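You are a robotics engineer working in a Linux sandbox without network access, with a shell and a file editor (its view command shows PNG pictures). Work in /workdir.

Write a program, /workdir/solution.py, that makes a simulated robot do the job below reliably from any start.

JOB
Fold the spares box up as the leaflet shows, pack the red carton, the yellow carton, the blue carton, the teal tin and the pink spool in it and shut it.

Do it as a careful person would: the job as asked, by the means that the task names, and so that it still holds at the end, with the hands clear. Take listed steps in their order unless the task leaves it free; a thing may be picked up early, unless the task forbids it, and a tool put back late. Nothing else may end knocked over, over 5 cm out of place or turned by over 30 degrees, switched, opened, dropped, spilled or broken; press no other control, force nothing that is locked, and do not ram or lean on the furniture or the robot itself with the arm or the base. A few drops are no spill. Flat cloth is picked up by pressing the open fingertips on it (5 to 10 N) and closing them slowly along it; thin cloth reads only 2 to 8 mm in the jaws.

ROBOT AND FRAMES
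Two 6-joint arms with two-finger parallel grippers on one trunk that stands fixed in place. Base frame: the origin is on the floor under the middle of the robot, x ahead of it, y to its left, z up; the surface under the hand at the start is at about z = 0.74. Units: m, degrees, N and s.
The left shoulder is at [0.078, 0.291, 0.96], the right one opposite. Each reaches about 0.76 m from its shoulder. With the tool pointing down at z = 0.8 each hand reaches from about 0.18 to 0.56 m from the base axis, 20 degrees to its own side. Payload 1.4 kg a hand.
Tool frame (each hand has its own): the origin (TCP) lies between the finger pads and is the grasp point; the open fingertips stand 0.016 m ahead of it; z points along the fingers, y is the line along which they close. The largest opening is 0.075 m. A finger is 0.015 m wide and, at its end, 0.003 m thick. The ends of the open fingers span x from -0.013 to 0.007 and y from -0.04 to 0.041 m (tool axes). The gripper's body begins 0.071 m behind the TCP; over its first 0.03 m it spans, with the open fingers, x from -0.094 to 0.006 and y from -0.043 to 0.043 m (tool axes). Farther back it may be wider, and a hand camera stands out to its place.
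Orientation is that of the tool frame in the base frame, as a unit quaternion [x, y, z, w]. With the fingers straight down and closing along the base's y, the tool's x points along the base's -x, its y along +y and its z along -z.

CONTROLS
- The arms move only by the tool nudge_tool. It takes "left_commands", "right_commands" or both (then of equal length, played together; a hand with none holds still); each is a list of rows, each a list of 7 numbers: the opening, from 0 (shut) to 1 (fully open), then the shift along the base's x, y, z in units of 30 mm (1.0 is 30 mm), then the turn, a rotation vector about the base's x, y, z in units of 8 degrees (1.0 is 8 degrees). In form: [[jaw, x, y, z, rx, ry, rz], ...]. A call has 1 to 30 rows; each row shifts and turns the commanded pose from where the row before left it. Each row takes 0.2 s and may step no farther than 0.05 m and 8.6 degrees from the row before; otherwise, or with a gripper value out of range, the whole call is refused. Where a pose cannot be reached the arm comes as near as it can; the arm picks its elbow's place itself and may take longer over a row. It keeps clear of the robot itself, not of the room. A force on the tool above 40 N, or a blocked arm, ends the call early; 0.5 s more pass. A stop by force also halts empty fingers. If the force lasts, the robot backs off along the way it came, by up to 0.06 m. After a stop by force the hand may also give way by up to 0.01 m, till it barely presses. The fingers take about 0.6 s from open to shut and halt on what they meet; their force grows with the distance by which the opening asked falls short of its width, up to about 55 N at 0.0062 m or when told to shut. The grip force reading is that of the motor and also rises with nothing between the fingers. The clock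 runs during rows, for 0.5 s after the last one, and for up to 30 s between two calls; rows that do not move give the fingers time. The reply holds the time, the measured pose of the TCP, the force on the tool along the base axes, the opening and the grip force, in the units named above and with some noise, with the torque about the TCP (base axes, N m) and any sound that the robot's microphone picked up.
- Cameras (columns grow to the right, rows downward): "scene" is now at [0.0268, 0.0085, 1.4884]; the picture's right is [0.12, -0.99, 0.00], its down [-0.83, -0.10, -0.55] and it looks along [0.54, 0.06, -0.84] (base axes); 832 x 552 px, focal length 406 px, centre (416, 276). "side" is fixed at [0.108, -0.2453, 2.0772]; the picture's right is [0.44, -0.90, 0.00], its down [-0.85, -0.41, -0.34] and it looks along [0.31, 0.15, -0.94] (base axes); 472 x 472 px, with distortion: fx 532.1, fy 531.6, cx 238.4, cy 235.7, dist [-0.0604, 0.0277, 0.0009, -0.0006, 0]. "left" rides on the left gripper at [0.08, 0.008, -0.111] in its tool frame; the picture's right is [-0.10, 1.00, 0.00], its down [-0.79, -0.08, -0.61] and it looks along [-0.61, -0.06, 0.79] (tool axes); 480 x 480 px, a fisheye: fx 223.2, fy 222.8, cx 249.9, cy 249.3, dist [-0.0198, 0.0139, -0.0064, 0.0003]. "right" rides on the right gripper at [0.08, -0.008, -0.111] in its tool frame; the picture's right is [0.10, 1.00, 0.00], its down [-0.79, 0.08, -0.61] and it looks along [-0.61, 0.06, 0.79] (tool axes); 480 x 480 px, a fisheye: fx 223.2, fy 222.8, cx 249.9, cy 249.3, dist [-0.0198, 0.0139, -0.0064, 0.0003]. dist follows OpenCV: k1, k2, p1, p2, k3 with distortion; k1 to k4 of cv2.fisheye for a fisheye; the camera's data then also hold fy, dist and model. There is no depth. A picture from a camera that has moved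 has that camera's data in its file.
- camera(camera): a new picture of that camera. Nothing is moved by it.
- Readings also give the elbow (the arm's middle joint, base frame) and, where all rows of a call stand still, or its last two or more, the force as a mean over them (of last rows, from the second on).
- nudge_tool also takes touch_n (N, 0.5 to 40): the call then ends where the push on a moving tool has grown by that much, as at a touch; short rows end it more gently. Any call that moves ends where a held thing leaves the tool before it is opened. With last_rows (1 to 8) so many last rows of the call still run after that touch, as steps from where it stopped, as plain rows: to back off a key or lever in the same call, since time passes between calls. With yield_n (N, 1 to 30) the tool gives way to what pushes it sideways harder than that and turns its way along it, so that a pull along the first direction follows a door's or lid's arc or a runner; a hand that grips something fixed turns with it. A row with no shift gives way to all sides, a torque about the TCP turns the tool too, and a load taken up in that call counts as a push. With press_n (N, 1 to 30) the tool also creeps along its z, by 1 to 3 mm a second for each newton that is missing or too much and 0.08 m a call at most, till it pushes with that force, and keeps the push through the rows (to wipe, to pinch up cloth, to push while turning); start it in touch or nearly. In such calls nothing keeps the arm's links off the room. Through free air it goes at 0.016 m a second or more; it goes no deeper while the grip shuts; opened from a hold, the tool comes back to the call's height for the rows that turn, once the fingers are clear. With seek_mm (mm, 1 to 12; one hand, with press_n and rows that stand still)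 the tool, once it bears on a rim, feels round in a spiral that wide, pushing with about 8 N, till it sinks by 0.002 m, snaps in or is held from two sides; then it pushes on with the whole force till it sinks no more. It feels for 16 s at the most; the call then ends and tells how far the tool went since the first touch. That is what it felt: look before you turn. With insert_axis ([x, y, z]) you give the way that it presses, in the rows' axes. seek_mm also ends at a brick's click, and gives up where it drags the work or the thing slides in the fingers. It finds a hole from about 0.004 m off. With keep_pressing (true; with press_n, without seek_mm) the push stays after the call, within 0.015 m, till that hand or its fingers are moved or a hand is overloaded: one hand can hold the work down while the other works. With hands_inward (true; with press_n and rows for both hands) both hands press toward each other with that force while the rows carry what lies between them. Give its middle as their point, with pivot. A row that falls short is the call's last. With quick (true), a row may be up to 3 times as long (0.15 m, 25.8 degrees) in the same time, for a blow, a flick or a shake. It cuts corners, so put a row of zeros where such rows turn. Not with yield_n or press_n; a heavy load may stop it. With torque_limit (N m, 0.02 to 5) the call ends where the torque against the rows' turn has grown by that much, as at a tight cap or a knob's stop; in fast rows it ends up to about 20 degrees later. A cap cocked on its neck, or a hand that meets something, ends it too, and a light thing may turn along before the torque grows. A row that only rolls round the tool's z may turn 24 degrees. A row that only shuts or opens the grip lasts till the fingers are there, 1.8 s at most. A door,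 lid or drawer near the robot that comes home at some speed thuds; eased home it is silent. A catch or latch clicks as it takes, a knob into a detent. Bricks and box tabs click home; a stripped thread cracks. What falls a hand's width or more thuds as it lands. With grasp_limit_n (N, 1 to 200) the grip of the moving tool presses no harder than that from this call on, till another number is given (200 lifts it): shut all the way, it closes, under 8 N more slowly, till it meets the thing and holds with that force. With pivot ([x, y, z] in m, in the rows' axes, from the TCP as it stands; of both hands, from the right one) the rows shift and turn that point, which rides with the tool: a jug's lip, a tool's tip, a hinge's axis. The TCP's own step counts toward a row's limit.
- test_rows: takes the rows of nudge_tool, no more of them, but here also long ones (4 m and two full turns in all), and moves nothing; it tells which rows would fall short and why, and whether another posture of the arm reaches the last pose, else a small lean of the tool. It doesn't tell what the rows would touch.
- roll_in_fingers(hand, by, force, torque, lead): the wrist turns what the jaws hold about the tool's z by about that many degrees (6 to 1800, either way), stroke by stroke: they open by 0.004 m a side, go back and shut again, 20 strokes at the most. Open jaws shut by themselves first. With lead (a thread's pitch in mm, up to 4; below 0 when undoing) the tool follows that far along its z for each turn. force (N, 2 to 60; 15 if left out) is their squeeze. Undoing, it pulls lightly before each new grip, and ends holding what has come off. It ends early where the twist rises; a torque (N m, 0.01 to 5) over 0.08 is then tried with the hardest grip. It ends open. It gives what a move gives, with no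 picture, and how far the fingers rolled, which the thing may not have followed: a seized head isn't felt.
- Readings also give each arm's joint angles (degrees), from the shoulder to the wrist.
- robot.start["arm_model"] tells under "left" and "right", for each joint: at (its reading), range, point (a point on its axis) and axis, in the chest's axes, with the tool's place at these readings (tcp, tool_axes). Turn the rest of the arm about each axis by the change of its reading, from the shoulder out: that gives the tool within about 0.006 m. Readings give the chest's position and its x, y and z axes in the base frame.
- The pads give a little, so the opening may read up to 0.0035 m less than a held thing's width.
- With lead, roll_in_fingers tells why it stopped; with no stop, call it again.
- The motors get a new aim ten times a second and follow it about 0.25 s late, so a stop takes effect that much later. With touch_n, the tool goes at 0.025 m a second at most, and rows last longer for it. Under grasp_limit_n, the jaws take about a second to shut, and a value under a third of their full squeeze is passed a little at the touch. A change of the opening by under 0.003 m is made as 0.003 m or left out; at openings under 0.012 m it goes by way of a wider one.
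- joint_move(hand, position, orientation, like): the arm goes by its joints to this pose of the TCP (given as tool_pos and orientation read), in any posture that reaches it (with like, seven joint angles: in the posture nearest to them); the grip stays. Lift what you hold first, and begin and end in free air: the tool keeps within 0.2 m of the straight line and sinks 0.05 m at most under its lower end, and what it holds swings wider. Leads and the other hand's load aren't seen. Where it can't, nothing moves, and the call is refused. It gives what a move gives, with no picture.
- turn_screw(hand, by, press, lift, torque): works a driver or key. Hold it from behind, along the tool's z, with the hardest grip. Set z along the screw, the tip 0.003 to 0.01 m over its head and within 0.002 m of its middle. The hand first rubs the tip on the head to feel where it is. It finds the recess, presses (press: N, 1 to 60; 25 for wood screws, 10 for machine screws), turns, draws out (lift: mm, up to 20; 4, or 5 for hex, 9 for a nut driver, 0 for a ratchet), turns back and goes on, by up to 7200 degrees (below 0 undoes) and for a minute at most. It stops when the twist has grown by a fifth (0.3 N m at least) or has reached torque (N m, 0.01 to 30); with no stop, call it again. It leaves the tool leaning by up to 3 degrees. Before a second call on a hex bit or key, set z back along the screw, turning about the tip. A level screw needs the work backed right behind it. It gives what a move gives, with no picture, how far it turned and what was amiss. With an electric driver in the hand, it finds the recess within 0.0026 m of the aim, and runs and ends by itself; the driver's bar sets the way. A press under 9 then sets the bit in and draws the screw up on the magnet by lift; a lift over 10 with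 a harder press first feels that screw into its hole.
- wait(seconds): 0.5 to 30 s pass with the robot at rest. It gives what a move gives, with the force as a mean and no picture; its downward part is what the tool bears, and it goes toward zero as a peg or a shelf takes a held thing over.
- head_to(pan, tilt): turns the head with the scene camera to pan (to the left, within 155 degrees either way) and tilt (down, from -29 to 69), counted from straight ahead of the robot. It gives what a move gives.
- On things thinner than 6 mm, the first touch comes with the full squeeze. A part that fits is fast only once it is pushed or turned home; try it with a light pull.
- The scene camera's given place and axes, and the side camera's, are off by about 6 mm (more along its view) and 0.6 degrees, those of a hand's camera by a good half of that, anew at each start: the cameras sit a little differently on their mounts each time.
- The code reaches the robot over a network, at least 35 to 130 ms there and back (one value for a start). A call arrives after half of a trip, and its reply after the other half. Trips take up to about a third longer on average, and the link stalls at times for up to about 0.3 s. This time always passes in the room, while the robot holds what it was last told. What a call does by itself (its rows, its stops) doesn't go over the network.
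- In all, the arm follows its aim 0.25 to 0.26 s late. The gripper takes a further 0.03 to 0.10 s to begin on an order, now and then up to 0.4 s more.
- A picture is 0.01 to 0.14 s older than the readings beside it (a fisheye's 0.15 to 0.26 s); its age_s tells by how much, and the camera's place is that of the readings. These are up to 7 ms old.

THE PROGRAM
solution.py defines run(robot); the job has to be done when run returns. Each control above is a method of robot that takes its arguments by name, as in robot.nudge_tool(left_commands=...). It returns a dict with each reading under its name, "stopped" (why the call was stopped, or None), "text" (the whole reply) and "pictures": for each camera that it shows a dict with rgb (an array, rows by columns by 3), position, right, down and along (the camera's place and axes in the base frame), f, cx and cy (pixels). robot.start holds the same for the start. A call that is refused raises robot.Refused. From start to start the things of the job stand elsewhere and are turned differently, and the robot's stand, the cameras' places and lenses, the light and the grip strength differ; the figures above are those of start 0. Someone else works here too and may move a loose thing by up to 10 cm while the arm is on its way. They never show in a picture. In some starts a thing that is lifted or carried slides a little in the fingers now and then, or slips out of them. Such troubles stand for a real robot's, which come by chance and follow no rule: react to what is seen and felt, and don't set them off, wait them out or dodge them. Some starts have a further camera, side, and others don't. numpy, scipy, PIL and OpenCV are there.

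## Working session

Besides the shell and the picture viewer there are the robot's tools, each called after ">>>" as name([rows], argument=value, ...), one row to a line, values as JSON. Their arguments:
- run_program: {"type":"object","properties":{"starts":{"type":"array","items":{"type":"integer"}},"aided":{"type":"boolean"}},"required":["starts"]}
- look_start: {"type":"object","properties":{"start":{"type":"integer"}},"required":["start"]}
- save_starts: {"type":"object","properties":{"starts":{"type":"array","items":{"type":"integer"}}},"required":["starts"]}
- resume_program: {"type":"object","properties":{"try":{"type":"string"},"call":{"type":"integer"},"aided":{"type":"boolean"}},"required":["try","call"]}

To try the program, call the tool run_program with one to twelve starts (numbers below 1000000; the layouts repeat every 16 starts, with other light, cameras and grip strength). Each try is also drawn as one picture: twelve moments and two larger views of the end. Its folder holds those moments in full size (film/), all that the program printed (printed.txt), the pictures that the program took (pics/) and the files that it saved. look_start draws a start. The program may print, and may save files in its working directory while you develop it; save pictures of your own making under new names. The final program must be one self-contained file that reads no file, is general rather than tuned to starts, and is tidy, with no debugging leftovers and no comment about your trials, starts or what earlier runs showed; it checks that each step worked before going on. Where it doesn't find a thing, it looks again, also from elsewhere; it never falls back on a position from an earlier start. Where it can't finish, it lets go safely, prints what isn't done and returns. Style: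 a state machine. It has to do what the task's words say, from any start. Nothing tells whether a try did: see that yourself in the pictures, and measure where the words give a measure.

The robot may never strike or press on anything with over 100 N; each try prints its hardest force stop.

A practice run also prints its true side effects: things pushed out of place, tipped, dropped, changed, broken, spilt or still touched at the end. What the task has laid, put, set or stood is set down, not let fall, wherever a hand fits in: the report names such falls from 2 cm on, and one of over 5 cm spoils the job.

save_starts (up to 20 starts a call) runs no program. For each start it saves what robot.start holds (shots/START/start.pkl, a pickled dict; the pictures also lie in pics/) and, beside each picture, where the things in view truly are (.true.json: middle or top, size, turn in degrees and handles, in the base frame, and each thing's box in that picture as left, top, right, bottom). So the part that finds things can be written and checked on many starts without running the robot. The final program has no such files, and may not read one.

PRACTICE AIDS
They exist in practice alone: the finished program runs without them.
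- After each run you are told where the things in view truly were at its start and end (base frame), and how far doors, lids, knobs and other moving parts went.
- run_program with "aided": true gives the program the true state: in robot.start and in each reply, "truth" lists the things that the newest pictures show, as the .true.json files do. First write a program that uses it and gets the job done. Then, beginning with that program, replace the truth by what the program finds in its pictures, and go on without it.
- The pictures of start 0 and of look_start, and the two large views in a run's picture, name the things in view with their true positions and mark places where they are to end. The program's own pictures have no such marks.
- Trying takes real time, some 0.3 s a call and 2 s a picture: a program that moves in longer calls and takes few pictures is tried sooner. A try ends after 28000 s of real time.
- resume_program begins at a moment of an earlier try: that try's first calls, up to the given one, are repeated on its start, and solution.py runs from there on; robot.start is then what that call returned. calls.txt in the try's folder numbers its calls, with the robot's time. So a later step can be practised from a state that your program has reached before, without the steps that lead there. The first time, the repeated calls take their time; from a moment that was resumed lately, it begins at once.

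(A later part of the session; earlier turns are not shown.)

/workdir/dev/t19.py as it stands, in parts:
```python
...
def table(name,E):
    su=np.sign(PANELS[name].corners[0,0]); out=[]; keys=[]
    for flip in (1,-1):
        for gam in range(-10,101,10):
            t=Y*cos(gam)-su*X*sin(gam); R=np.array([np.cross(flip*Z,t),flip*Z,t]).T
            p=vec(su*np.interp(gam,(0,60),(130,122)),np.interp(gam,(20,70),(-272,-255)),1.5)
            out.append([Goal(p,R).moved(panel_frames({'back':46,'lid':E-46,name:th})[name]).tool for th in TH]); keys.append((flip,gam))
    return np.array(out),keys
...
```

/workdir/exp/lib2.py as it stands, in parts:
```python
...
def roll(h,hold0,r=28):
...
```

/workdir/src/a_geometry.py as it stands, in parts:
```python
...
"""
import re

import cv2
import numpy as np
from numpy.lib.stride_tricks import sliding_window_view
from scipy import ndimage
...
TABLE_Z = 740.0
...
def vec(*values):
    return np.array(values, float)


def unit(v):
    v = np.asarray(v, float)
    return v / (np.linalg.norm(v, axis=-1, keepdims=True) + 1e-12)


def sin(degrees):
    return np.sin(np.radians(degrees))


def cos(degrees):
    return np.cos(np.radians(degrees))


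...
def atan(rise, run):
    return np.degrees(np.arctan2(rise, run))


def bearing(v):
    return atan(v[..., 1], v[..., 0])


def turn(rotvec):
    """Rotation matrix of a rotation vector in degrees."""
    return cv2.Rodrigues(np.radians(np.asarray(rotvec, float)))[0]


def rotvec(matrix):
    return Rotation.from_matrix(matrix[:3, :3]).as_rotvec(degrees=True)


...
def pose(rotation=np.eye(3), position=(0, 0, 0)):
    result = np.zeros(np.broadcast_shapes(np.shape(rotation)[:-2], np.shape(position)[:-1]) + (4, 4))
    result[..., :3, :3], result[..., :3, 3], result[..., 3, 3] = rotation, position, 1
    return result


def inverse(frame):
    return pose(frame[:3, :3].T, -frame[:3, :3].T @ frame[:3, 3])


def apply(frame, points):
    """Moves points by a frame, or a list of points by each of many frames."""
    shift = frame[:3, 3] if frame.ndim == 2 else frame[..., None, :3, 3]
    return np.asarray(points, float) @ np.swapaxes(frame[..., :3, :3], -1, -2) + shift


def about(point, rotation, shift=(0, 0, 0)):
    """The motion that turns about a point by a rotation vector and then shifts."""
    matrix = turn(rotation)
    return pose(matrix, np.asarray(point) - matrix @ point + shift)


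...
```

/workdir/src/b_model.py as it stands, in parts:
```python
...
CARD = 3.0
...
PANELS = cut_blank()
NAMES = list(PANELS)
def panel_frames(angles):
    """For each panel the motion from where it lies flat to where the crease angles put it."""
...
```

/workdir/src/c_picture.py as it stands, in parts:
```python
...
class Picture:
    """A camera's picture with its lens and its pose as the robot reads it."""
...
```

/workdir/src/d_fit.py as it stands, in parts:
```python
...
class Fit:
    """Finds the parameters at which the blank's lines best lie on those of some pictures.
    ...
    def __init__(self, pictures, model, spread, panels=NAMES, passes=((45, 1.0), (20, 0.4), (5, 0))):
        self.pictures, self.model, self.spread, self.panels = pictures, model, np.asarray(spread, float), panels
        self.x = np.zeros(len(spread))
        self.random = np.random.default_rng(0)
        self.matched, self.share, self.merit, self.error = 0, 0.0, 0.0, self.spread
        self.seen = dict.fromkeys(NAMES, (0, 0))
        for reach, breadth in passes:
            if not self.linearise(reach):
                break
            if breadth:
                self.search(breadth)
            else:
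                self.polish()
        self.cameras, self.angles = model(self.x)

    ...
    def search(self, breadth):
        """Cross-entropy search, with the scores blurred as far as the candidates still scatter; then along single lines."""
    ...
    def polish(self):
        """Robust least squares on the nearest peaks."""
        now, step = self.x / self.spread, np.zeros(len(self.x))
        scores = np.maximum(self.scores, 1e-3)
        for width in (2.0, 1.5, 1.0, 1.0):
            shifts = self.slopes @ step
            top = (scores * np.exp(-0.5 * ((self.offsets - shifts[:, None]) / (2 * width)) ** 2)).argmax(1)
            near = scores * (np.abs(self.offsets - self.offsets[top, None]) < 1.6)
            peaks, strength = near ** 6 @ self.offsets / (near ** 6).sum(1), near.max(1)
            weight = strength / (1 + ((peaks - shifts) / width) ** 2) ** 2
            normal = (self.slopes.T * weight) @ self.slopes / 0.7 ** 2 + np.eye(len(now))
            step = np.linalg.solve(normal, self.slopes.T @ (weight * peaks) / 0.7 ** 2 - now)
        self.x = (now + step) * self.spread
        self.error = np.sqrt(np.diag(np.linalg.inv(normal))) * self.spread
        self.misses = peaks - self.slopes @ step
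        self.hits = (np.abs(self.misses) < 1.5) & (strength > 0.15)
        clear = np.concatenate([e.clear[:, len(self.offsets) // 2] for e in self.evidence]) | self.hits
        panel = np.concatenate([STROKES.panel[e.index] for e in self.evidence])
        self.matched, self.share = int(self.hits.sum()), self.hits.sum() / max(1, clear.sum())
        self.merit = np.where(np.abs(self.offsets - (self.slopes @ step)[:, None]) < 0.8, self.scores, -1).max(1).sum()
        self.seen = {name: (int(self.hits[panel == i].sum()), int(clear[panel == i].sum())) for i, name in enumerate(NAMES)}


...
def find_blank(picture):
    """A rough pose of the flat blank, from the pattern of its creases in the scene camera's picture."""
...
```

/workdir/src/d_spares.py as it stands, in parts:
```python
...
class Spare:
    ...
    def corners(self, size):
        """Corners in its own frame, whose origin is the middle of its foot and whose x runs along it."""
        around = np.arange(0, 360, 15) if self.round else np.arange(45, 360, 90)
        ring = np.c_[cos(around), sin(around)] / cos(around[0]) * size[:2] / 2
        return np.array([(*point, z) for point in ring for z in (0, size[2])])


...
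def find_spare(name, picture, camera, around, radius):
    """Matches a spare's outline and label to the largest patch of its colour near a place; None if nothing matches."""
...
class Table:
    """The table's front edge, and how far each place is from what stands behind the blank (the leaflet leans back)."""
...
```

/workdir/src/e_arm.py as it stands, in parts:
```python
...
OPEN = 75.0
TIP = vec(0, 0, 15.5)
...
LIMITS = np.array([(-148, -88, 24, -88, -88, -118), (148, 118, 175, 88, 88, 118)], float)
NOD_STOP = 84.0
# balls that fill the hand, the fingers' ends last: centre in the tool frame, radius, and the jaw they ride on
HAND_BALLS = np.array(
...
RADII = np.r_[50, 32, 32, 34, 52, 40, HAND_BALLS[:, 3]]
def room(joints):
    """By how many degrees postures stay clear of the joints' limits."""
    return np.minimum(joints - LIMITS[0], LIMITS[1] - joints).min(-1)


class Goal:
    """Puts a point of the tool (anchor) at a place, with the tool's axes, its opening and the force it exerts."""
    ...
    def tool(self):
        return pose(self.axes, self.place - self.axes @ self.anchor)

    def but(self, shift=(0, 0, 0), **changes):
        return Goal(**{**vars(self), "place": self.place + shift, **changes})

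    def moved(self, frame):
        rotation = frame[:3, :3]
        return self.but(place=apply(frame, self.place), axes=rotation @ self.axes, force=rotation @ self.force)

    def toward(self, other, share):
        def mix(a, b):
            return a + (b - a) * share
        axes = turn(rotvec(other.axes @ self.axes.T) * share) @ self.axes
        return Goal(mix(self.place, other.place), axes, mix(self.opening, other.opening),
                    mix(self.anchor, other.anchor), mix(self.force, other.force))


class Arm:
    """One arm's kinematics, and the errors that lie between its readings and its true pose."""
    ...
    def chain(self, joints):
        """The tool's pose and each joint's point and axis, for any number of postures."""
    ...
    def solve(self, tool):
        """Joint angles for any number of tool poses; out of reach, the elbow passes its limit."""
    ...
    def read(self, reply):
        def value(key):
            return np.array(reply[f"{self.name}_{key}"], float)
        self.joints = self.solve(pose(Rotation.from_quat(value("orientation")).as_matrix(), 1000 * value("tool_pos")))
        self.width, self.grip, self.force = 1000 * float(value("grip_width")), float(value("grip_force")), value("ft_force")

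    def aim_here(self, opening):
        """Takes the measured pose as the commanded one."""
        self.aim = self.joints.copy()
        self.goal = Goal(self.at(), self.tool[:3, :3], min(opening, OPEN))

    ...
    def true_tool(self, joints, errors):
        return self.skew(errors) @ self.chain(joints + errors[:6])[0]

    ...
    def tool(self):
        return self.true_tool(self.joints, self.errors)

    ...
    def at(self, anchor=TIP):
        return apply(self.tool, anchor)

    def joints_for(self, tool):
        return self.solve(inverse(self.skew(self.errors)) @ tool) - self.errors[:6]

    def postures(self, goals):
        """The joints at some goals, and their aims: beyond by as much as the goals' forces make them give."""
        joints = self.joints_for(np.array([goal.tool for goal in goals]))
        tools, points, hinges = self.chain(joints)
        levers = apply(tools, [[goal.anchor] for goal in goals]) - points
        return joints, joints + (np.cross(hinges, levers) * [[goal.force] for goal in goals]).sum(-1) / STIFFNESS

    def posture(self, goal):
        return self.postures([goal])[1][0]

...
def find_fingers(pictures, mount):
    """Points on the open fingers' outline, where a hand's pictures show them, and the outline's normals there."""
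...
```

```bash
cd /workdir && python3 - <<'E'
s=open('src/e_arm.py').read()
s=s.replace('''NOD_STOP = 84.0\n''','''LAG = vec(0.1, 0.27, 0.15, 0.13, 0.14, 0.13)  # by how much friction keeps each joint behind its aim\nNOD_STOP = 84.0\n''')
s=s.replace('''        self.aim = self.joints.copy()\n''','''        self.aim, self.lead = self.joints.copy(), np.zeros(6)\n''')
s=s.replace('''    def moved(self, frame):''','''    def slack(self, shift=(0, 0, 0), **changes):
        return self.but(shift, force=(0, 0, 0), **changes)

    def moved(self, frame):''')
open('src/e_arm.py','w').write(s.rstrip('\n')+'\n\n\n')
s=open('src/a_geometry.py').read().replace('import re\n','import re\nfrom collections import Counter\nfrom enum import Enum\nfrom itertools import product\n'); open('src/a_geometry.py','w').write(s)
s=open('src/d_fit.py').read().replace('''        self.merit = np.where(np.abs(self.offsets - (self.slopes @ step)[:, None]) < 0.8, self.scores, -1).max(1).sum()
''','''        found = np.where(np.abs(self.offsets - (self.slopes @ step)[:, None]) < 0.8, self.scores, -0.2).max(1)
        self.merit = (found - 0.2 * clear).sum() - 0.1 * ((now + step) ** 2).sum()
''').replace('0, 0.0, 0.0, self.spread','0, 0.0, -np.inf, self.spread'); open('src/d_fit.py','w').write(s.rstrip('\n')+'\n\n\n')
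E
cat > src/f_rig.py <<'E'
# ---------------------------------------------------------------- the robot

HANDS = ("left", "right")
FULL_GRIP = 200


class Trouble(Exception):
    """A step went wrong."""


def other(hand):
    return HANDS[hand == "left"]


def stance(yaw=0.0, pitch=0.0, roll=0.0):
    """Tool axes: straight down with the camera behind, turned by roll, tips swung ahead by pitch, all turned by yaw."""
    return turn(Z * yaw) @ turn(-Y * pitch) @ turn(Z * roll) @ np.diag([-1.0, 1.0, -1.0])


def upright(yaw, lean):
    """Tool axes: straight down and turned by yaw, then the body leant toward u and v by so many degrees."""
    return turn(np.cross(Z, (*lean[:2], 0))) @ stance(yaw)


def jaw(sign, width):
    """The end of one finger's inner face in the tool frame."""
    return TIP + Y * sign * width / 2


class Rig:
    """Moves the hands to true poses and takes pictures."""

    def __init__(self, robot):
        self.robot = robot
        self.arms = {hand: Arm(hand, robot.start) for hand in HANDS}
        self.head = 1000 * np.asarray(robot.start["pictures"]["scene"]["position"])
        self.clicks = 0
        self.carrying = False

    def call(self, control, **arguments):
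        try:
            reply = getattr(self.robot, control)(**arguments)
        except self.robot.Refused as refusal:
            raise Trouble(f"refused: {refusal}") from None
        if "left_tool_pos" in reply:
            for arm in self.arms.values():
                arm.read(reply)
        self.clicks += sum(line.count("click") for line in reply.get("text", "").splitlines() if line.startswith("heard"))
        return reply

    def picture(self, camera):
        picture = Picture(self.call("camera", camera=camera)["pictures"][camera])
        if camera in HANDS:
            arm = self.arms[camera]
            arm.joints = arm.solve(picture.pose @ inverse(arm.nominal_mount))
        return picture

    def face(self, place):
        """Turns the head toward a place."""
        sight = np.asarray(place) - self.head
        tilt = atan(-sight[2], np.hypot(*sight[:2]))
        self.call("head_to", pan=float(bearing(sight)), tilt=float(min(tilt, 68)))

    def move(self, paths, speed=120.0, rest=0, free=False, **options):
        """Takes each hand through its goals, at a speed in mm/s: in straight lines or, in free air, by its joints."""
        arms = {hand: self.arms[hand] for hand in paths}
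        tracks = {hand: [(arm.aim - arm.lead, arm.goal)] for hand, arm in arms.items()}
        for ends in zip(*paths.values()):
            legs, count = {}, 1
            for (hand, arm), end in zip(arms.items(), ends):
                (aim, start), end_aim = tracks[hand][-1], arm.posture(end)
                if room(end_aim) < -3:
                    raise Trouble(f"the {hand} hand can't reach its place")
                way = max(np.linalg.norm(apply(arm.chain(end_aim)[0] - arm.chain(aim)[0], TIP)),
                          abs(end.opening - start.opening) / 2, (np.abs(end_aim - aim) * (6, 6, 6, 3.5, 3.5, 3.5)).max(),
                          4.5 * np.linalg.norm(rotvec(end.axes @ start.axes.T)))
                legs[hand], count = (aim, start, end_aim, end), max(count, int(np.ceil(way / (0.2 * speed))))
            for hand, (aim, start, end_aim, end) in legs.items():
                for share in np.arange(1, count + 1) / count:
                    goal = start.toward(end, share)
                    tracks[hand].append((aim + (end_aim - aim) * share if free else arms[hand].posture(goal), goal))
        self.play({hand: self.ahead(arms[hand], track + track[-1:] * rest) for hand, track in tracks.items()}, options)
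        for arm in arms.values() if free else ():
            arm.aim = arm.aim + 0.3 * np.clip(arm.joints + arm.lead - arm.aim, -2, 2)

    @staticmethod
    def ahead(arm, track):
        """A track with each joint's aim ahead by as much as friction holds it back."""
        result = [(arm.aim, arm.goal)]
        for (before, _), (joints, goal) in zip(track, track[1:]):
            arm.lead = np.clip(arm.lead + joints - before, -LAG, LAG)
            result.append((np.clip(joints + arm.lead, *LIMITS), goal))
        return result

    def rows(self, hand, track):
        poses = self.arms[hand].chain(np.array([joints for joints, _ in track]))[0]
        return np.array([[np.clip(goal.opening / OPEN, 0, 1), *(b[:3, 3] - a[:3, 3]) / 30, *rotvec(b @ inverse(a)) / 8]
                         for a, b, (_, goal) in zip(poses, poses[1:], track[1:])])

    def play(self, tracks, options):
        """Sends tracks of joint aims as rows. A card's edge may leave the fingers on the way; any other stop is trouble."""
        while len(next(iter(tracks.values()))) > 1:
            rows = {hand: self.rows(hand, track[:31]) for hand, track in tracks.items()}
            steps = np.vstack(list(rows.values()))
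            if np.linalg.norm(steps[:, 1:4], axis=1).max() > 1.6 or np.linalg.norm(steps[:, 4:], axis=1).max() > 1.06:
                tracks = {hand: track[:1] + [step for a, b in zip(track, track[1:]) for step in (((a[0] + b[0]) / 2, b[1]), b)]
                          for hand, track in tracks.items()}
                continue
            reply = self.call("nudge_tool", **{f"{hand}_commands": rows[hand].tolist() for hand in rows}, **options)
            stop, done = reply["stopped"], len(steps) // len(rows)
            done = min(done, int(re.search(r"row (\d+)|$", stop or "")[1] or done))
            for hand, arm in self.arms.items():
                if hand in tracks:
                    arm.aim, arm.goal = tracks[hand][done]
                    if stop or f"{hand} hand out of reach" in reply["text"]:
                        arm.aim_here(arm.goal.opening)
                elif stop:
                    self.call("nudge_tool", **{f"{hand}_commands": self.rows(
                        hand, [(joints, arm.goal) for joints in np.linspace(arm.joints, arm.aim, 7)]).tolist()})
            if "out of reach" in reply["text"]:
                raise Trouble("a hand fell short of its way")
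            if stop and (self.carrying or "left the tool" not in stop):
                raise Trouble(stop)
            tracks = {hand: [(self.arms[hand].aim, None)] + track[done + (not stop):] for hand, track in tracks.items()}


E
cat > src/g_watch.py <<'E'
# ---------------------------------------------------------------- keeping track of the box

PARKED = {"left": Goal((290, 450, 930), stance(30, 15), OPEN), "right": Goal((230, -570, 950), stance(-55, 20), OPEN)}


def family(names):
    """Some panels with all that hang on them."""
    result = set(names)
    for name, panel in PANELS.items():
        if panel.parent in result:
            result.add(name)
    return result


def slid(box, u, v, yaw):
    return box @ pose(turn(Z * yaw), (u, v, 0))


class Watch:
    """What is known of the box and the spares, and the looks that keep it true."""

    def __init__(self, robot):
        self.rig = Rig(robot)
        self.arms = self.rig.arms
        self.box = self.table = None
        self.angles = dict.fromkeys(NAMES[1:], 0.0)
        self.spares = {}
        self.head_error = np.eye(4)

    def view(self, camera):
        picture = self.rig.picture(camera)
        return picture, self.arms[camera].camera if camera in HANDS else picture.pose @ self.head_error

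    def find_flat_box(self):
        """Finds the flat blank, and from its known size the error in the scene camera's pose."""
        for x, y in ((430, -150), (350, -350), (450, 150), (600, -150)):
            self.rig.face((x, y, TABLE_Z))
            picture = self.rig.picture("scene")
            box = find_blank(picture)
            fit = Fit([picture], lambda x: ([inverse(slid(box, *x[:3])) @ picture.pose @ pose(turn(x[3:6]), x[6:])], {}),
                      [8, 8, 1.5, 0.4, 0.4, 0.4, 3, 3, 6], passes=((30, 1.0), (12, 0.4), (5, 0), (4, 0)))
            if fit.share > 0.7 and fit.matched > 70:
                self.box, self.head_error = slid(box, *fit.x[:3]), pose(turn(fit.x[3:6]), fit.x[6:])
                self.table = Table(picture, picture.pose @ self.head_error, self.box)
                return
        raise Trouble("the flat box is nowhere to be seen")

    def find_spares(self):
        view = self.view("scene")
        sightings = {name: find_spare(name, *view, apply(self.box, (0, 130, 0)), 420) for name in SPARES}
        self.spares = {name: sighting for name, sighting in sightings.items() if sighting}

    def fit(self, views, box, angles, slack, loose, **more):
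        """Fits the box's place (within about slack) and the loose angles (within about their values) to some views."""
        def model(x):
            drift = x[-9:] if slack else np.zeros(9)
            cameras = [about(apply(camera, 140 * Z), drift[3:6], drift[6:]) @ camera if picture.fisheye else camera
                       for picture, camera in views]
            return ([inverse(slid(box, *drift[:3])) @ camera for camera in cameras],
                    {**angles, **{name: angles[name] + change for name, change in zip(loose, x)}})
        spread = list(loose.values()) + [slack, slack, slack / 3.5, 0.4, 0.4, 1, 1, 1, 1] * bool(slack)
        fit = Fit([picture for picture, _ in views], model, spread, **more)
        fit.box = slid(box, *fit.x[-9:-6]) if slack else box
        return fit

    def look(self, *hands, guesses=({},), slack=5):
        """Measures the box's place and the creases named in the guesses, of which the first is the likeliest."""
        views = [self.view(camera) for camera in ("scene", *hands)]
        angles, doubted = {**self.angles, **guesses[0]}, dict.fromkeys(guesses[0], 5)
        loose = {**{name: 2 for name, angle in angles.items() if abs(angle) > 3}, **doubted}
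        fit = self.fit(views, self.box, angles, slack, loose)
        if fit.share < 0.72:
            wide = max((self.fit(views[:1], slid(self.box, *offset), angles, 25, {})
                        for offset in product((0, -60, 60), (0, -60, 60), (0, -18, 18))), key=lambda each: each.merit)
            wide = self.fit(views, wide.box, angles, 4, loose)
            fit = wide if wide.merit > fit.merit + 5 else fit
        if len(guesses) > 1:
            views = [(picture, fit.box @ camera) for (picture, _), camera in zip(views, fit.cameras)]
            rivals = [self.fit(views, fit.box, {**fit.angles, **guess}, 0, doubted, passes=((20, 1.0), (4, 0))) for guess in guesses]
            best = max(rivals, key=lambda each: each.merit + (each is rivals[0]))
            fit = self.fit(views, fit.box, best.angles, 2, loose, passes=((8, 0.4), (4, 0)))
        if fit.share < 0.6 or fit.matched < 25:
            raise Trouble("the box doesn't look as it should")
        self.box = fit.box
        self.angles.update({name: fit.angles[name] for name in doubted})

    def measure(self, *hands, names=(), slack=5):
        """Looks, expecting the named creases about where they were."""
        self.look(*hands, guesses=[{name: self.angles[name] for name in names}], slack=slack)


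E
cat > src/h_plan.py <<'E'
# ---------------------------------------------------------------- choosing postures and routes

DECK_EDGE, DECK_TOP = 169.0, 875.0
RIMS = [np.vstack([np.linspace(a, b, 3, endpoint=False) for a, b in zip(panel.outline, np.roll(panel.outline, -1, axis=0))])
        for panel in PANELS.values()]


def excess(value):
    return np.maximum(value, 0)


def body_gap(points):
    """How far points are from the robot's deck and the feet of its arms."""
    x, y, z = np.moveaxis(points, -1, 0)
    out, up = np.minimum(np.maximum(x - DECK_EDGE, np.abs(y) - 436), np.hypot(x - 60, np.abs(y) - 300) - 140), z - DECK_TOP
    return np.hypot(excess(out), excess(up)) + np.minimum(np.maximum(out, up), 0)


def block_gap(points, blocks):
    """How far points are from the nearest of some blocks, each a frame with its least and greatest corner."""
    gap = np.full(points.shape[:-1], 999.0)
    for frame, least, greatest in blocks:
        local = apply(inverse(frame), points)
        out = np.maximum(least - local, local - greatest)
        gap = np.minimum(gap, np.sqrt((excess(out) ** 2).sum(-1)) + np.minimum(out.max(-1), 0))
    return gap


def arm_gap(left, right):
    return (np.linalg.norm(left[:, :, None] - right[:, None], axis=-1) - RADII - RADII[:, None]).min((1, 2))


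class Plan:
    def __init__(self, values, box, cost, fault):
        self.values, self.box, self.cost, self.fault = values, box, cost, fault


class Planner(Watch):
    """Chooses how the hands stand for a step, where the box should lie for it, and ways through the air."""

    def __init__(self, robot):
        super().__init__(robot)
        self.packed = []

    def raised_panels(self, moving=()):
        frames = panel_frames(self.angles)
        return [(frames[name], vec(*panel.corners.min(0), 0), vec(*panel.corners.max(0), CARD)) for name, panel in PANELS.items()
                if name not in family(moving) and apply(frames[name], panel.outline)[:, 2].max() > 12]

    def spare_blocks(self, but):
        return [(seen.frame, -vec(*seen.size[:2] / 2, 99), seen.size * (0.5, 0.5, 1))
                for name, seen in self.spares.items() if name not in but]

    def hand_faults(self, paths, box, panels, spares):
        """By how much the hands' goals come too near the joints' limits, the robot, the table and what is on it."""
        faults, balls = {}, []
        for hand in filter(paths.get, HANDS):
            arm, goals = self.arms[hand], [goal.moved(box) for goal in paths[hand]]
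            joints, aims = arm.postures(goals)
            openings = [goal.opening for goal in goals]
            true, aimed = arm.balls(joints, openings, arm.errors), arm.balls(aims, openings, 0 * arm.errors)
            balls.append((true, aimed))
            over = arm.joints_for(goals[0].but(Z * excess(TABLE_Z + 75 - goals[0].place[2])).tool)
            gap = np.min([block_gap(apply(inverse(box), true), panels), block_gap(true, spares), self.table.gap(true)], axis=0) - RADII
            faults.update({
                (hand, "over"): excess([6 - room(over)]),
                (hand, "joints"): excess(9 - np.minimum(room(joints), room(aims) + 4)),
                (hand, "nod"): 1.5 * excess(joints[:, 3] + arm.errors[3] + 6 - NOD_STOP),
                (hand, "body"): 0.5 * excess(np.maximum(12 - body_gap(true), 15 - body_gap(aimed)) + RADII).max(1),
                (hand, "table"): 0.5 * excess(TABLE_Z + 18 - (true[..., 2] - RADII)[:, :-10].min(1)),
                (hand, "things"): 0.5 * excess(np.maximum(14 - gap[:, :-10].min(1), 5 - gap[:, -10:].min(1)))})
        for kind, (left, right) in enumerate(zip(*balls)) if len(balls) == 2 else ():
            faults["arms", kind] = 0.25 * excess(32 - arm_gap(left, right))
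        faults["edge"] = 0.5 * excess(self.table.edge + 18 - apply(box, paths.get("on table", [(0, 0, 0)]))[:, 0])
        return faults

    def box_faults(self, box, rim, rising):
        """By how much the box would come too near the robot, the table's edge, the leaflet and the loose spares."""
        points = apply(box, rim)
        return 0.8 * excess([(8 - body_gap(points[rising] * (1, 1, 0))).max(initial=0), 14 - self.table.gap(points).min(),
                             self.table.edge + 85 - apply(box, [(0, 60, 0), (0, -90, 0)])[:, 0].min(),
                             22 - block_gap(points, self.spare_blocks(self.packed)).min()])

    def choose(self, make, values, options=((),), moving=(), freedom=(), also_at=()):
        """The best plan for make(*option, *values), which gives the hands' goals in the box frame.

        Each value is given as (usual, leeway); freedom is the leeway of the box's place (u, v, yaw).
        """
        home, count = self.box, len(values)
        usual, leeway = np.array(list(values) + [(0, amount) for amount in freedom], float).T
        panels, spares, frames = self.raised_panels(moving), self.spare_blocks(moving), panel_frames(self.angles)
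        rim = np.vstack([apply(frames[name], points) for name, points in zip(NAMES, RIMS)])
        rising = (rim[:, 2] > 12) | np.repeat([name in family(moving) for name in NAMES], [len(points) for points in RIMS])

        def residuals(x, option):
            chosen = usual + leeway * x
            self.box = slid(home, *chosen[count:]) if freedom else home
            paths = make(*option, *chosen[:count])
            faults = [fault for box in (self.box, *also_at) for fault in self.hand_faults(paths, box, panels, spares).values()]
            faults += [self.box_faults(self.box, rim, rising)] * (not also_at)
            return np.concatenate([x, x ** 3 / 4, [paths.get("toll", 0)], *faults])
        plans = []
        for option in options:
            result = least_squares(residuals, np.full(len(usual), 0.1), max_nfev=30, ftol=3e-3, xtol=1e-3, args=(option,))
            fault = residuals(result.x, option)[2 * len(usual) + 1:].max()
            plans.append(Plan((*option, *(usual + leeway * result.x)[:count]), self.box, result.cost, fault))
        self.box = home
        return min(plans, key=lambda plan: plan.cost)

    def leeway(self, hand, joints, opening):
        """By how much postures of an arm are clear enough for a flight."""
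        arm, mate, openings = self.arms[hand], self.arms[other(hand)], np.full(len(joints), opening)
        balls, panels = arm.balls(joints, openings, arm.errors), self.raised_panels()
        gaps = [body_gap(arm.balls(joints, openings, 0 * arm.errors)) - 15, self.table.gap(balls) - 14,
                block_gap(apply(inverse(self.box), balls), panels) - 14, balls[..., 2] - TABLE_Z - (66 if panels else 40)]
        return np.min([(np.min(gaps, axis=0) - RADII).min(1), 3 * (room(joints) - 3),
                       arm_gap(balls, mate.balls(mate.joints[None], [mate.width], mate.errors)) - 30,
                       arm_gap(arm.balls(joints, openings, 0 * arm.errors), mate.balls(mate.aim[None], [mate.width], 0 * mate.errors)) - 30],
                      axis=0)

    def above(self, hand, goal):
        """The lowest place straight over a goal from which the hand can fly."""
        goals = [goal.slack(Z * lift) for lift in range(0, 130, 6)]
        joints = self.arms[hand].postures([each.moved(self.box) for each in goals])[0]
        return goals[(np.minimum(self.leeway(hand, joints, goal.opening), 5) - np.arange(len(goals))).argmax()]

    def route(self, hand, goal):
        """Goals in the base frame by way of which an arm's joints get clear to a goal."""
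        arm, random = self.arms[hand], np.random.default_rng(0)
        straight, opening = np.linspace(arm.aim, arm.posture(goal), 4), max(goal.opening, arm.width)
        ends = np.minimum(self.leeway(hand, straight[[0, -1]], opening) - 3, 0)
        needed = np.minimum(np.interp(np.arange(36), (2, 14), (ends[0], 0)), np.interp(np.arange(36), (21, 33), (0, ends[1])))
        best, shortfall = straight, np.full(36, np.inf)
        for attempt in range(250):
            way = best + random.normal(0, random.uniform(2, 18), (4, 6)) * vec(0, 1, 1, 0)[:, None] * (attempt > 0)
            joints = np.vstack([np.linspace(a, b, 12) for a, b in zip(way, way[1:])])
            short = excess(needed - self.leeway(hand, joints, opening))
            if short @ short < shortfall @ shortfall:
                best, shortfall = way, short
            if shortfall.max() < 2:
                break
        if shortfall.max() > 16:
            raise Trouble(f"no free way for the {hand} hand")
        tools = arm.true_tool(best[1:3], arm.errors)
        return [Goal(apply(tool, TIP), tool[:3, :3], goal.opening) for tool in tools] + [goal]


E
cat > src/i_moves.py <<'E'
# ---------------------------------------------------------------- moves that many steps share

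SIGNS = ((1,), (-1,))


def face_grip(point, heading, flip, opening=0):
    """A grip on a flat panel's two faces, with the fingers pointing along heading."""
    return Goal(point, np.array([np.cross(flip * Z, heading), flip * Z, heading]).T, opening)


def presser(u, v, yaw, lean, force):
    """Open fingers that press the card on the table."""
    return Goal((u, v, CARD), upright(yaw, -lean * vec(cos(yaw), sin(yaw))), 60, force=force)


class Hands(Planner):
    """Moves of the hands, with goals in the box frame."""

    def here(self, hand):
        return self.arms[hand].goal.moved(inverse(self.box))

    def off(self, hand, goal):
        """How far a hand is read to be from a goal."""
        return apply(inverse(self.box), self.arms[hand].at(goal.anchor)) - goal.place

    def go(self, hand, *goals, speed=40, rest=0, **options):
        self.rig.move({hand: [goal.moved(self.box) for goal in goals]}, speed, rest, **options)

    def fly(self, hand, goal):
        self.rig.move({hand: self.route(hand, goal.moved(self.box))}, 160, rest=1, free=True, grasp_limit_n=FULL_GRIP)

    def rise(self, hand):
        start = self.here(hand).slack()
        clear = self.above(hand, start)
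        if clear.place[2] > start.place[2]:
            self.go(hand, start, clear, speed=90)

    def travel(self, hand, goal):
        """Takes a hand to just over a goal."""
        self.rise(hand)
        self.fly(hand, self.above(hand, goal))

    def park(self, *hands):
        for hand in hands:
            if np.linalg.norm(self.arms[hand].at() - PARKED[hand].place) > 50:
                self.rise(hand)
                self.fly(hand, PARKED[hand].moved(inverse(self.box)))

    def confirm(self, hand, *names):
        """A last look from near by before a hand closes in."""
        before = self.box
        self.measure(hand, names=names)
        if np.linalg.norm(apply(self.box - before, RIMS[0]), axis=1).max() > 20:
            raise Trouble("the box has been moved")

    def settle(self, hand, goal):
        """Brings a hand in free air right to a goal; returns the shift that this took."""
        shift = np.zeros(3)
        for _ in range(3):
            self.go(hand, goal.but(shift), speed=70, rest=1)
            miss = self.off(hand, goal)
            if np.linalg.norm(miss) < 1.5:
                break
            shift -= 0.8 * miss
        return shift

    def feel_table(self, hand, goal):
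        """Lowers a hand on to a goal on the table; returns how high it then reads."""
        for depth in (3, 7, 11):
            self.go(hand, goal.slack(-Z * depth), speed=30, rest=1)
            if self.off(hand, goal)[2] + depth > 2.8:
                break
        return self.off(hand, goal)[2]

    def hold_down(self, hand, goal):
        self.travel(hand, goal)
        self.go(hand, goal.slack(Z * 8), speed=80)
        self.go(hand, goal.slack(-Z * 1.5), goal, speed=30)

    def wall_grip(self, wall, flip, along, lean):
        panel = PANELS[wall]
        point = panel.hinge + 20 * panel.outward + along * np.abs(panel.axis) + Z * 3.5 * (wall == "front")
        grip = face_grip(point, -panel.outward, flip, 40)
        return grip.but(axes=grip.axes @ turn(-Y * lean)).moved(panel_frames({wall: 90})[wall])

    def take_wall(self, hand, grip):
        self.travel(hand, grip)
        self.go(hand, grip, speed=60)
        self.close_on_card(hand, grip)

    def close_on_card(self, hand, grip):
        self.go(hand, grip.but(opening=0), rest=4, grasp_limit_n=40)
        if self.arms[hand].width > 12:
            self.go(hand, grip.but(opening=0), rest=4)
        if self.arms[hand].width > 12:
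            raise Trouble(f"the {hand} hand hasn't closed on the card")

    def leave_wall(self, hand):
        self.go(hand, self.here(hand).slack(opening=36), rest=2, grasp_limit_n=FULL_GRIP)
        self.rise(hand)

    def walls(self):
        """The walls by which the box can be held."""
        return [wall for wall in ("near side", "far side", "front") if self.angles[wall] > 78]

    def carry(self, target):
        """Slides and turns the box by one of its walls."""
        hand, *values = self.choose(
            lambda hand, *values: {hand: [self.wall_grip(*values)]}, [(0, 32), (8, 15)],
            product(HANDS, self.walls(), (1, -1)), also_at=[target]).values
        self.take_wall(hand, self.wall_grip(*values))
        grip, start, motion = self.here(hand).but(force=-Z), self.box, inverse(self.box) @ target
        way = [slid(start, *motion[:2, 3] * share, bearing(motion[:3, 0]) * share) for share in (0.25, 0.5, 0.75, 1)]
        try:
            self.rig.move({hand: [grip.moved(box) for box in way]}, 60, rest=1)
        finally:
            moved = self.arms[hand].tool @ inverse(grip.tool)
            self.box = pose(turn(Z * bearing(moved[:3, 0])), (*moved[:2, 3], TABLE_Z))
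        self.leave_wall(hand)
        return hand

    def drag(self, target):
        """Slides the flat blank under pressing fingers."""
        shift = apply(inverse(self.box), target[:3, 3])
        press = presser(*self.choose(lambda *values: {"right": [presser(*values, -14 * Z)]},
                                     [(0, 25), (-30, 25), (0, 60), (0, 15)], also_at=[target]).values, -14 * Z)
        self.hold_down("right", press)
        self.go("right", press.but(1.15 * shift, force=press.force + 5.6 * unit(shift)), speed=60, rest=2)
        self.box = target
        return "right"

    def arrange(self, make, values, options=((),), moving=()):
        """Plans a step, and first moves the box if the hands can then do it better. Returns the plan's values."""
        options = list(options)
        plan = self.choose(make, values, options, moving)
        for gain in (3, 6, 12):
            if plan.cost < gain:
                break
            better = self.choose(make, values, options, moving, freedom=(90, 90, 35 if self.walls() else 0.01))
            if better.cost > 0.85 * plan.cost - gain:
                break
            self.park(*HANDS)
            self.park(self.carry(better.box) if self.walls() else self.drag(better.box))
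            self.measure(slack=14)
            if self.packed:
                self.find_spares()
            plan = self.choose(make, values, options, moving)
        if plan.fault > 10:
            raise Trouble("the hands find no room for the next step")
        return plan.values

    def viewpoints(self, hand, count, seed):
        """Well spread poses from which a hand's camera sees the flat blank."""
        arm, random, found = self.arms[hand], np.random.default_rng(seed), []
        for _ in range(1500):
            v = random.uniform(-40, 190) if hand == "left" else random.uniform(-300, 110)
            place = apply(self.box, (random.uniform(-90, 80), v, random.uniform(55, 110)))
            yaw = bearing(place - arm.base) + random.uniform(-50, 50)
            goal = Goal(place, stance(yaw, random.uniform(0, 42), random.uniform(-75, 75)), OPEN)
            joints = arm.posture(goal)
            if self.leeway(hand, joints[None], OPEN)[0] > 20:
                found.append((joints, goal.moved(inverse(self.box))))
            if len(found) == 60:
                break
        chosen = found[:1]
        while len(chosen) < min(count, len(found)):
            chosen.append(max(found, key=lambda a: min(np.linalg.norm((a[0] - b[0]) * [2, 1, 1, 1, 2, 0.7]) for b in chosen)))
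        return [goal for _, goal in sorted(chosen, key=lambda a: a[0][5])]

    def calibrate(self, hand, seed):
        """Finds an arm's errors from its camera's views of the flat blank; tells whether the views agree."""
        arm, views, pictures = self.arms[hand], [], []
        for goal in self.viewpoints(hand, 12, seed):
            self.rig.move({hand: self.route(hand, goal.moved(self.box))}, 160, rest=2, free=True)
            pictures.append(self.rig.picture(hand))
            camera, tip = inverse(self.box) @ arm.camera, apply(inverse(self.box), arm.at())
            fit = Fit(pictures[-1:], lambda x: ([about(tip, x[:3], x[3:]) @ camera], {}), [3, 3, 3, 12, 12, 8],
                      passes=((55, 1.0), (25, 0.4), (6, 0), (4, 0)))
            if fit.share > 0.7 and fit.matched > 40:
                views.append((arm.joints, self.box @ fit.cameras[0]))
                if len(views) == 2:
                    arm.calibrate(views, find_fingers(pictures, arm.nominal_mount))
        misfit = arm.calibrate(views, find_fingers(pictures, arm.nominal_mount)) if views else np.inf
        self.park(hand)
        return len(views) >= 8 and misfit < 2.5


E
```

```text
(no output)
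```

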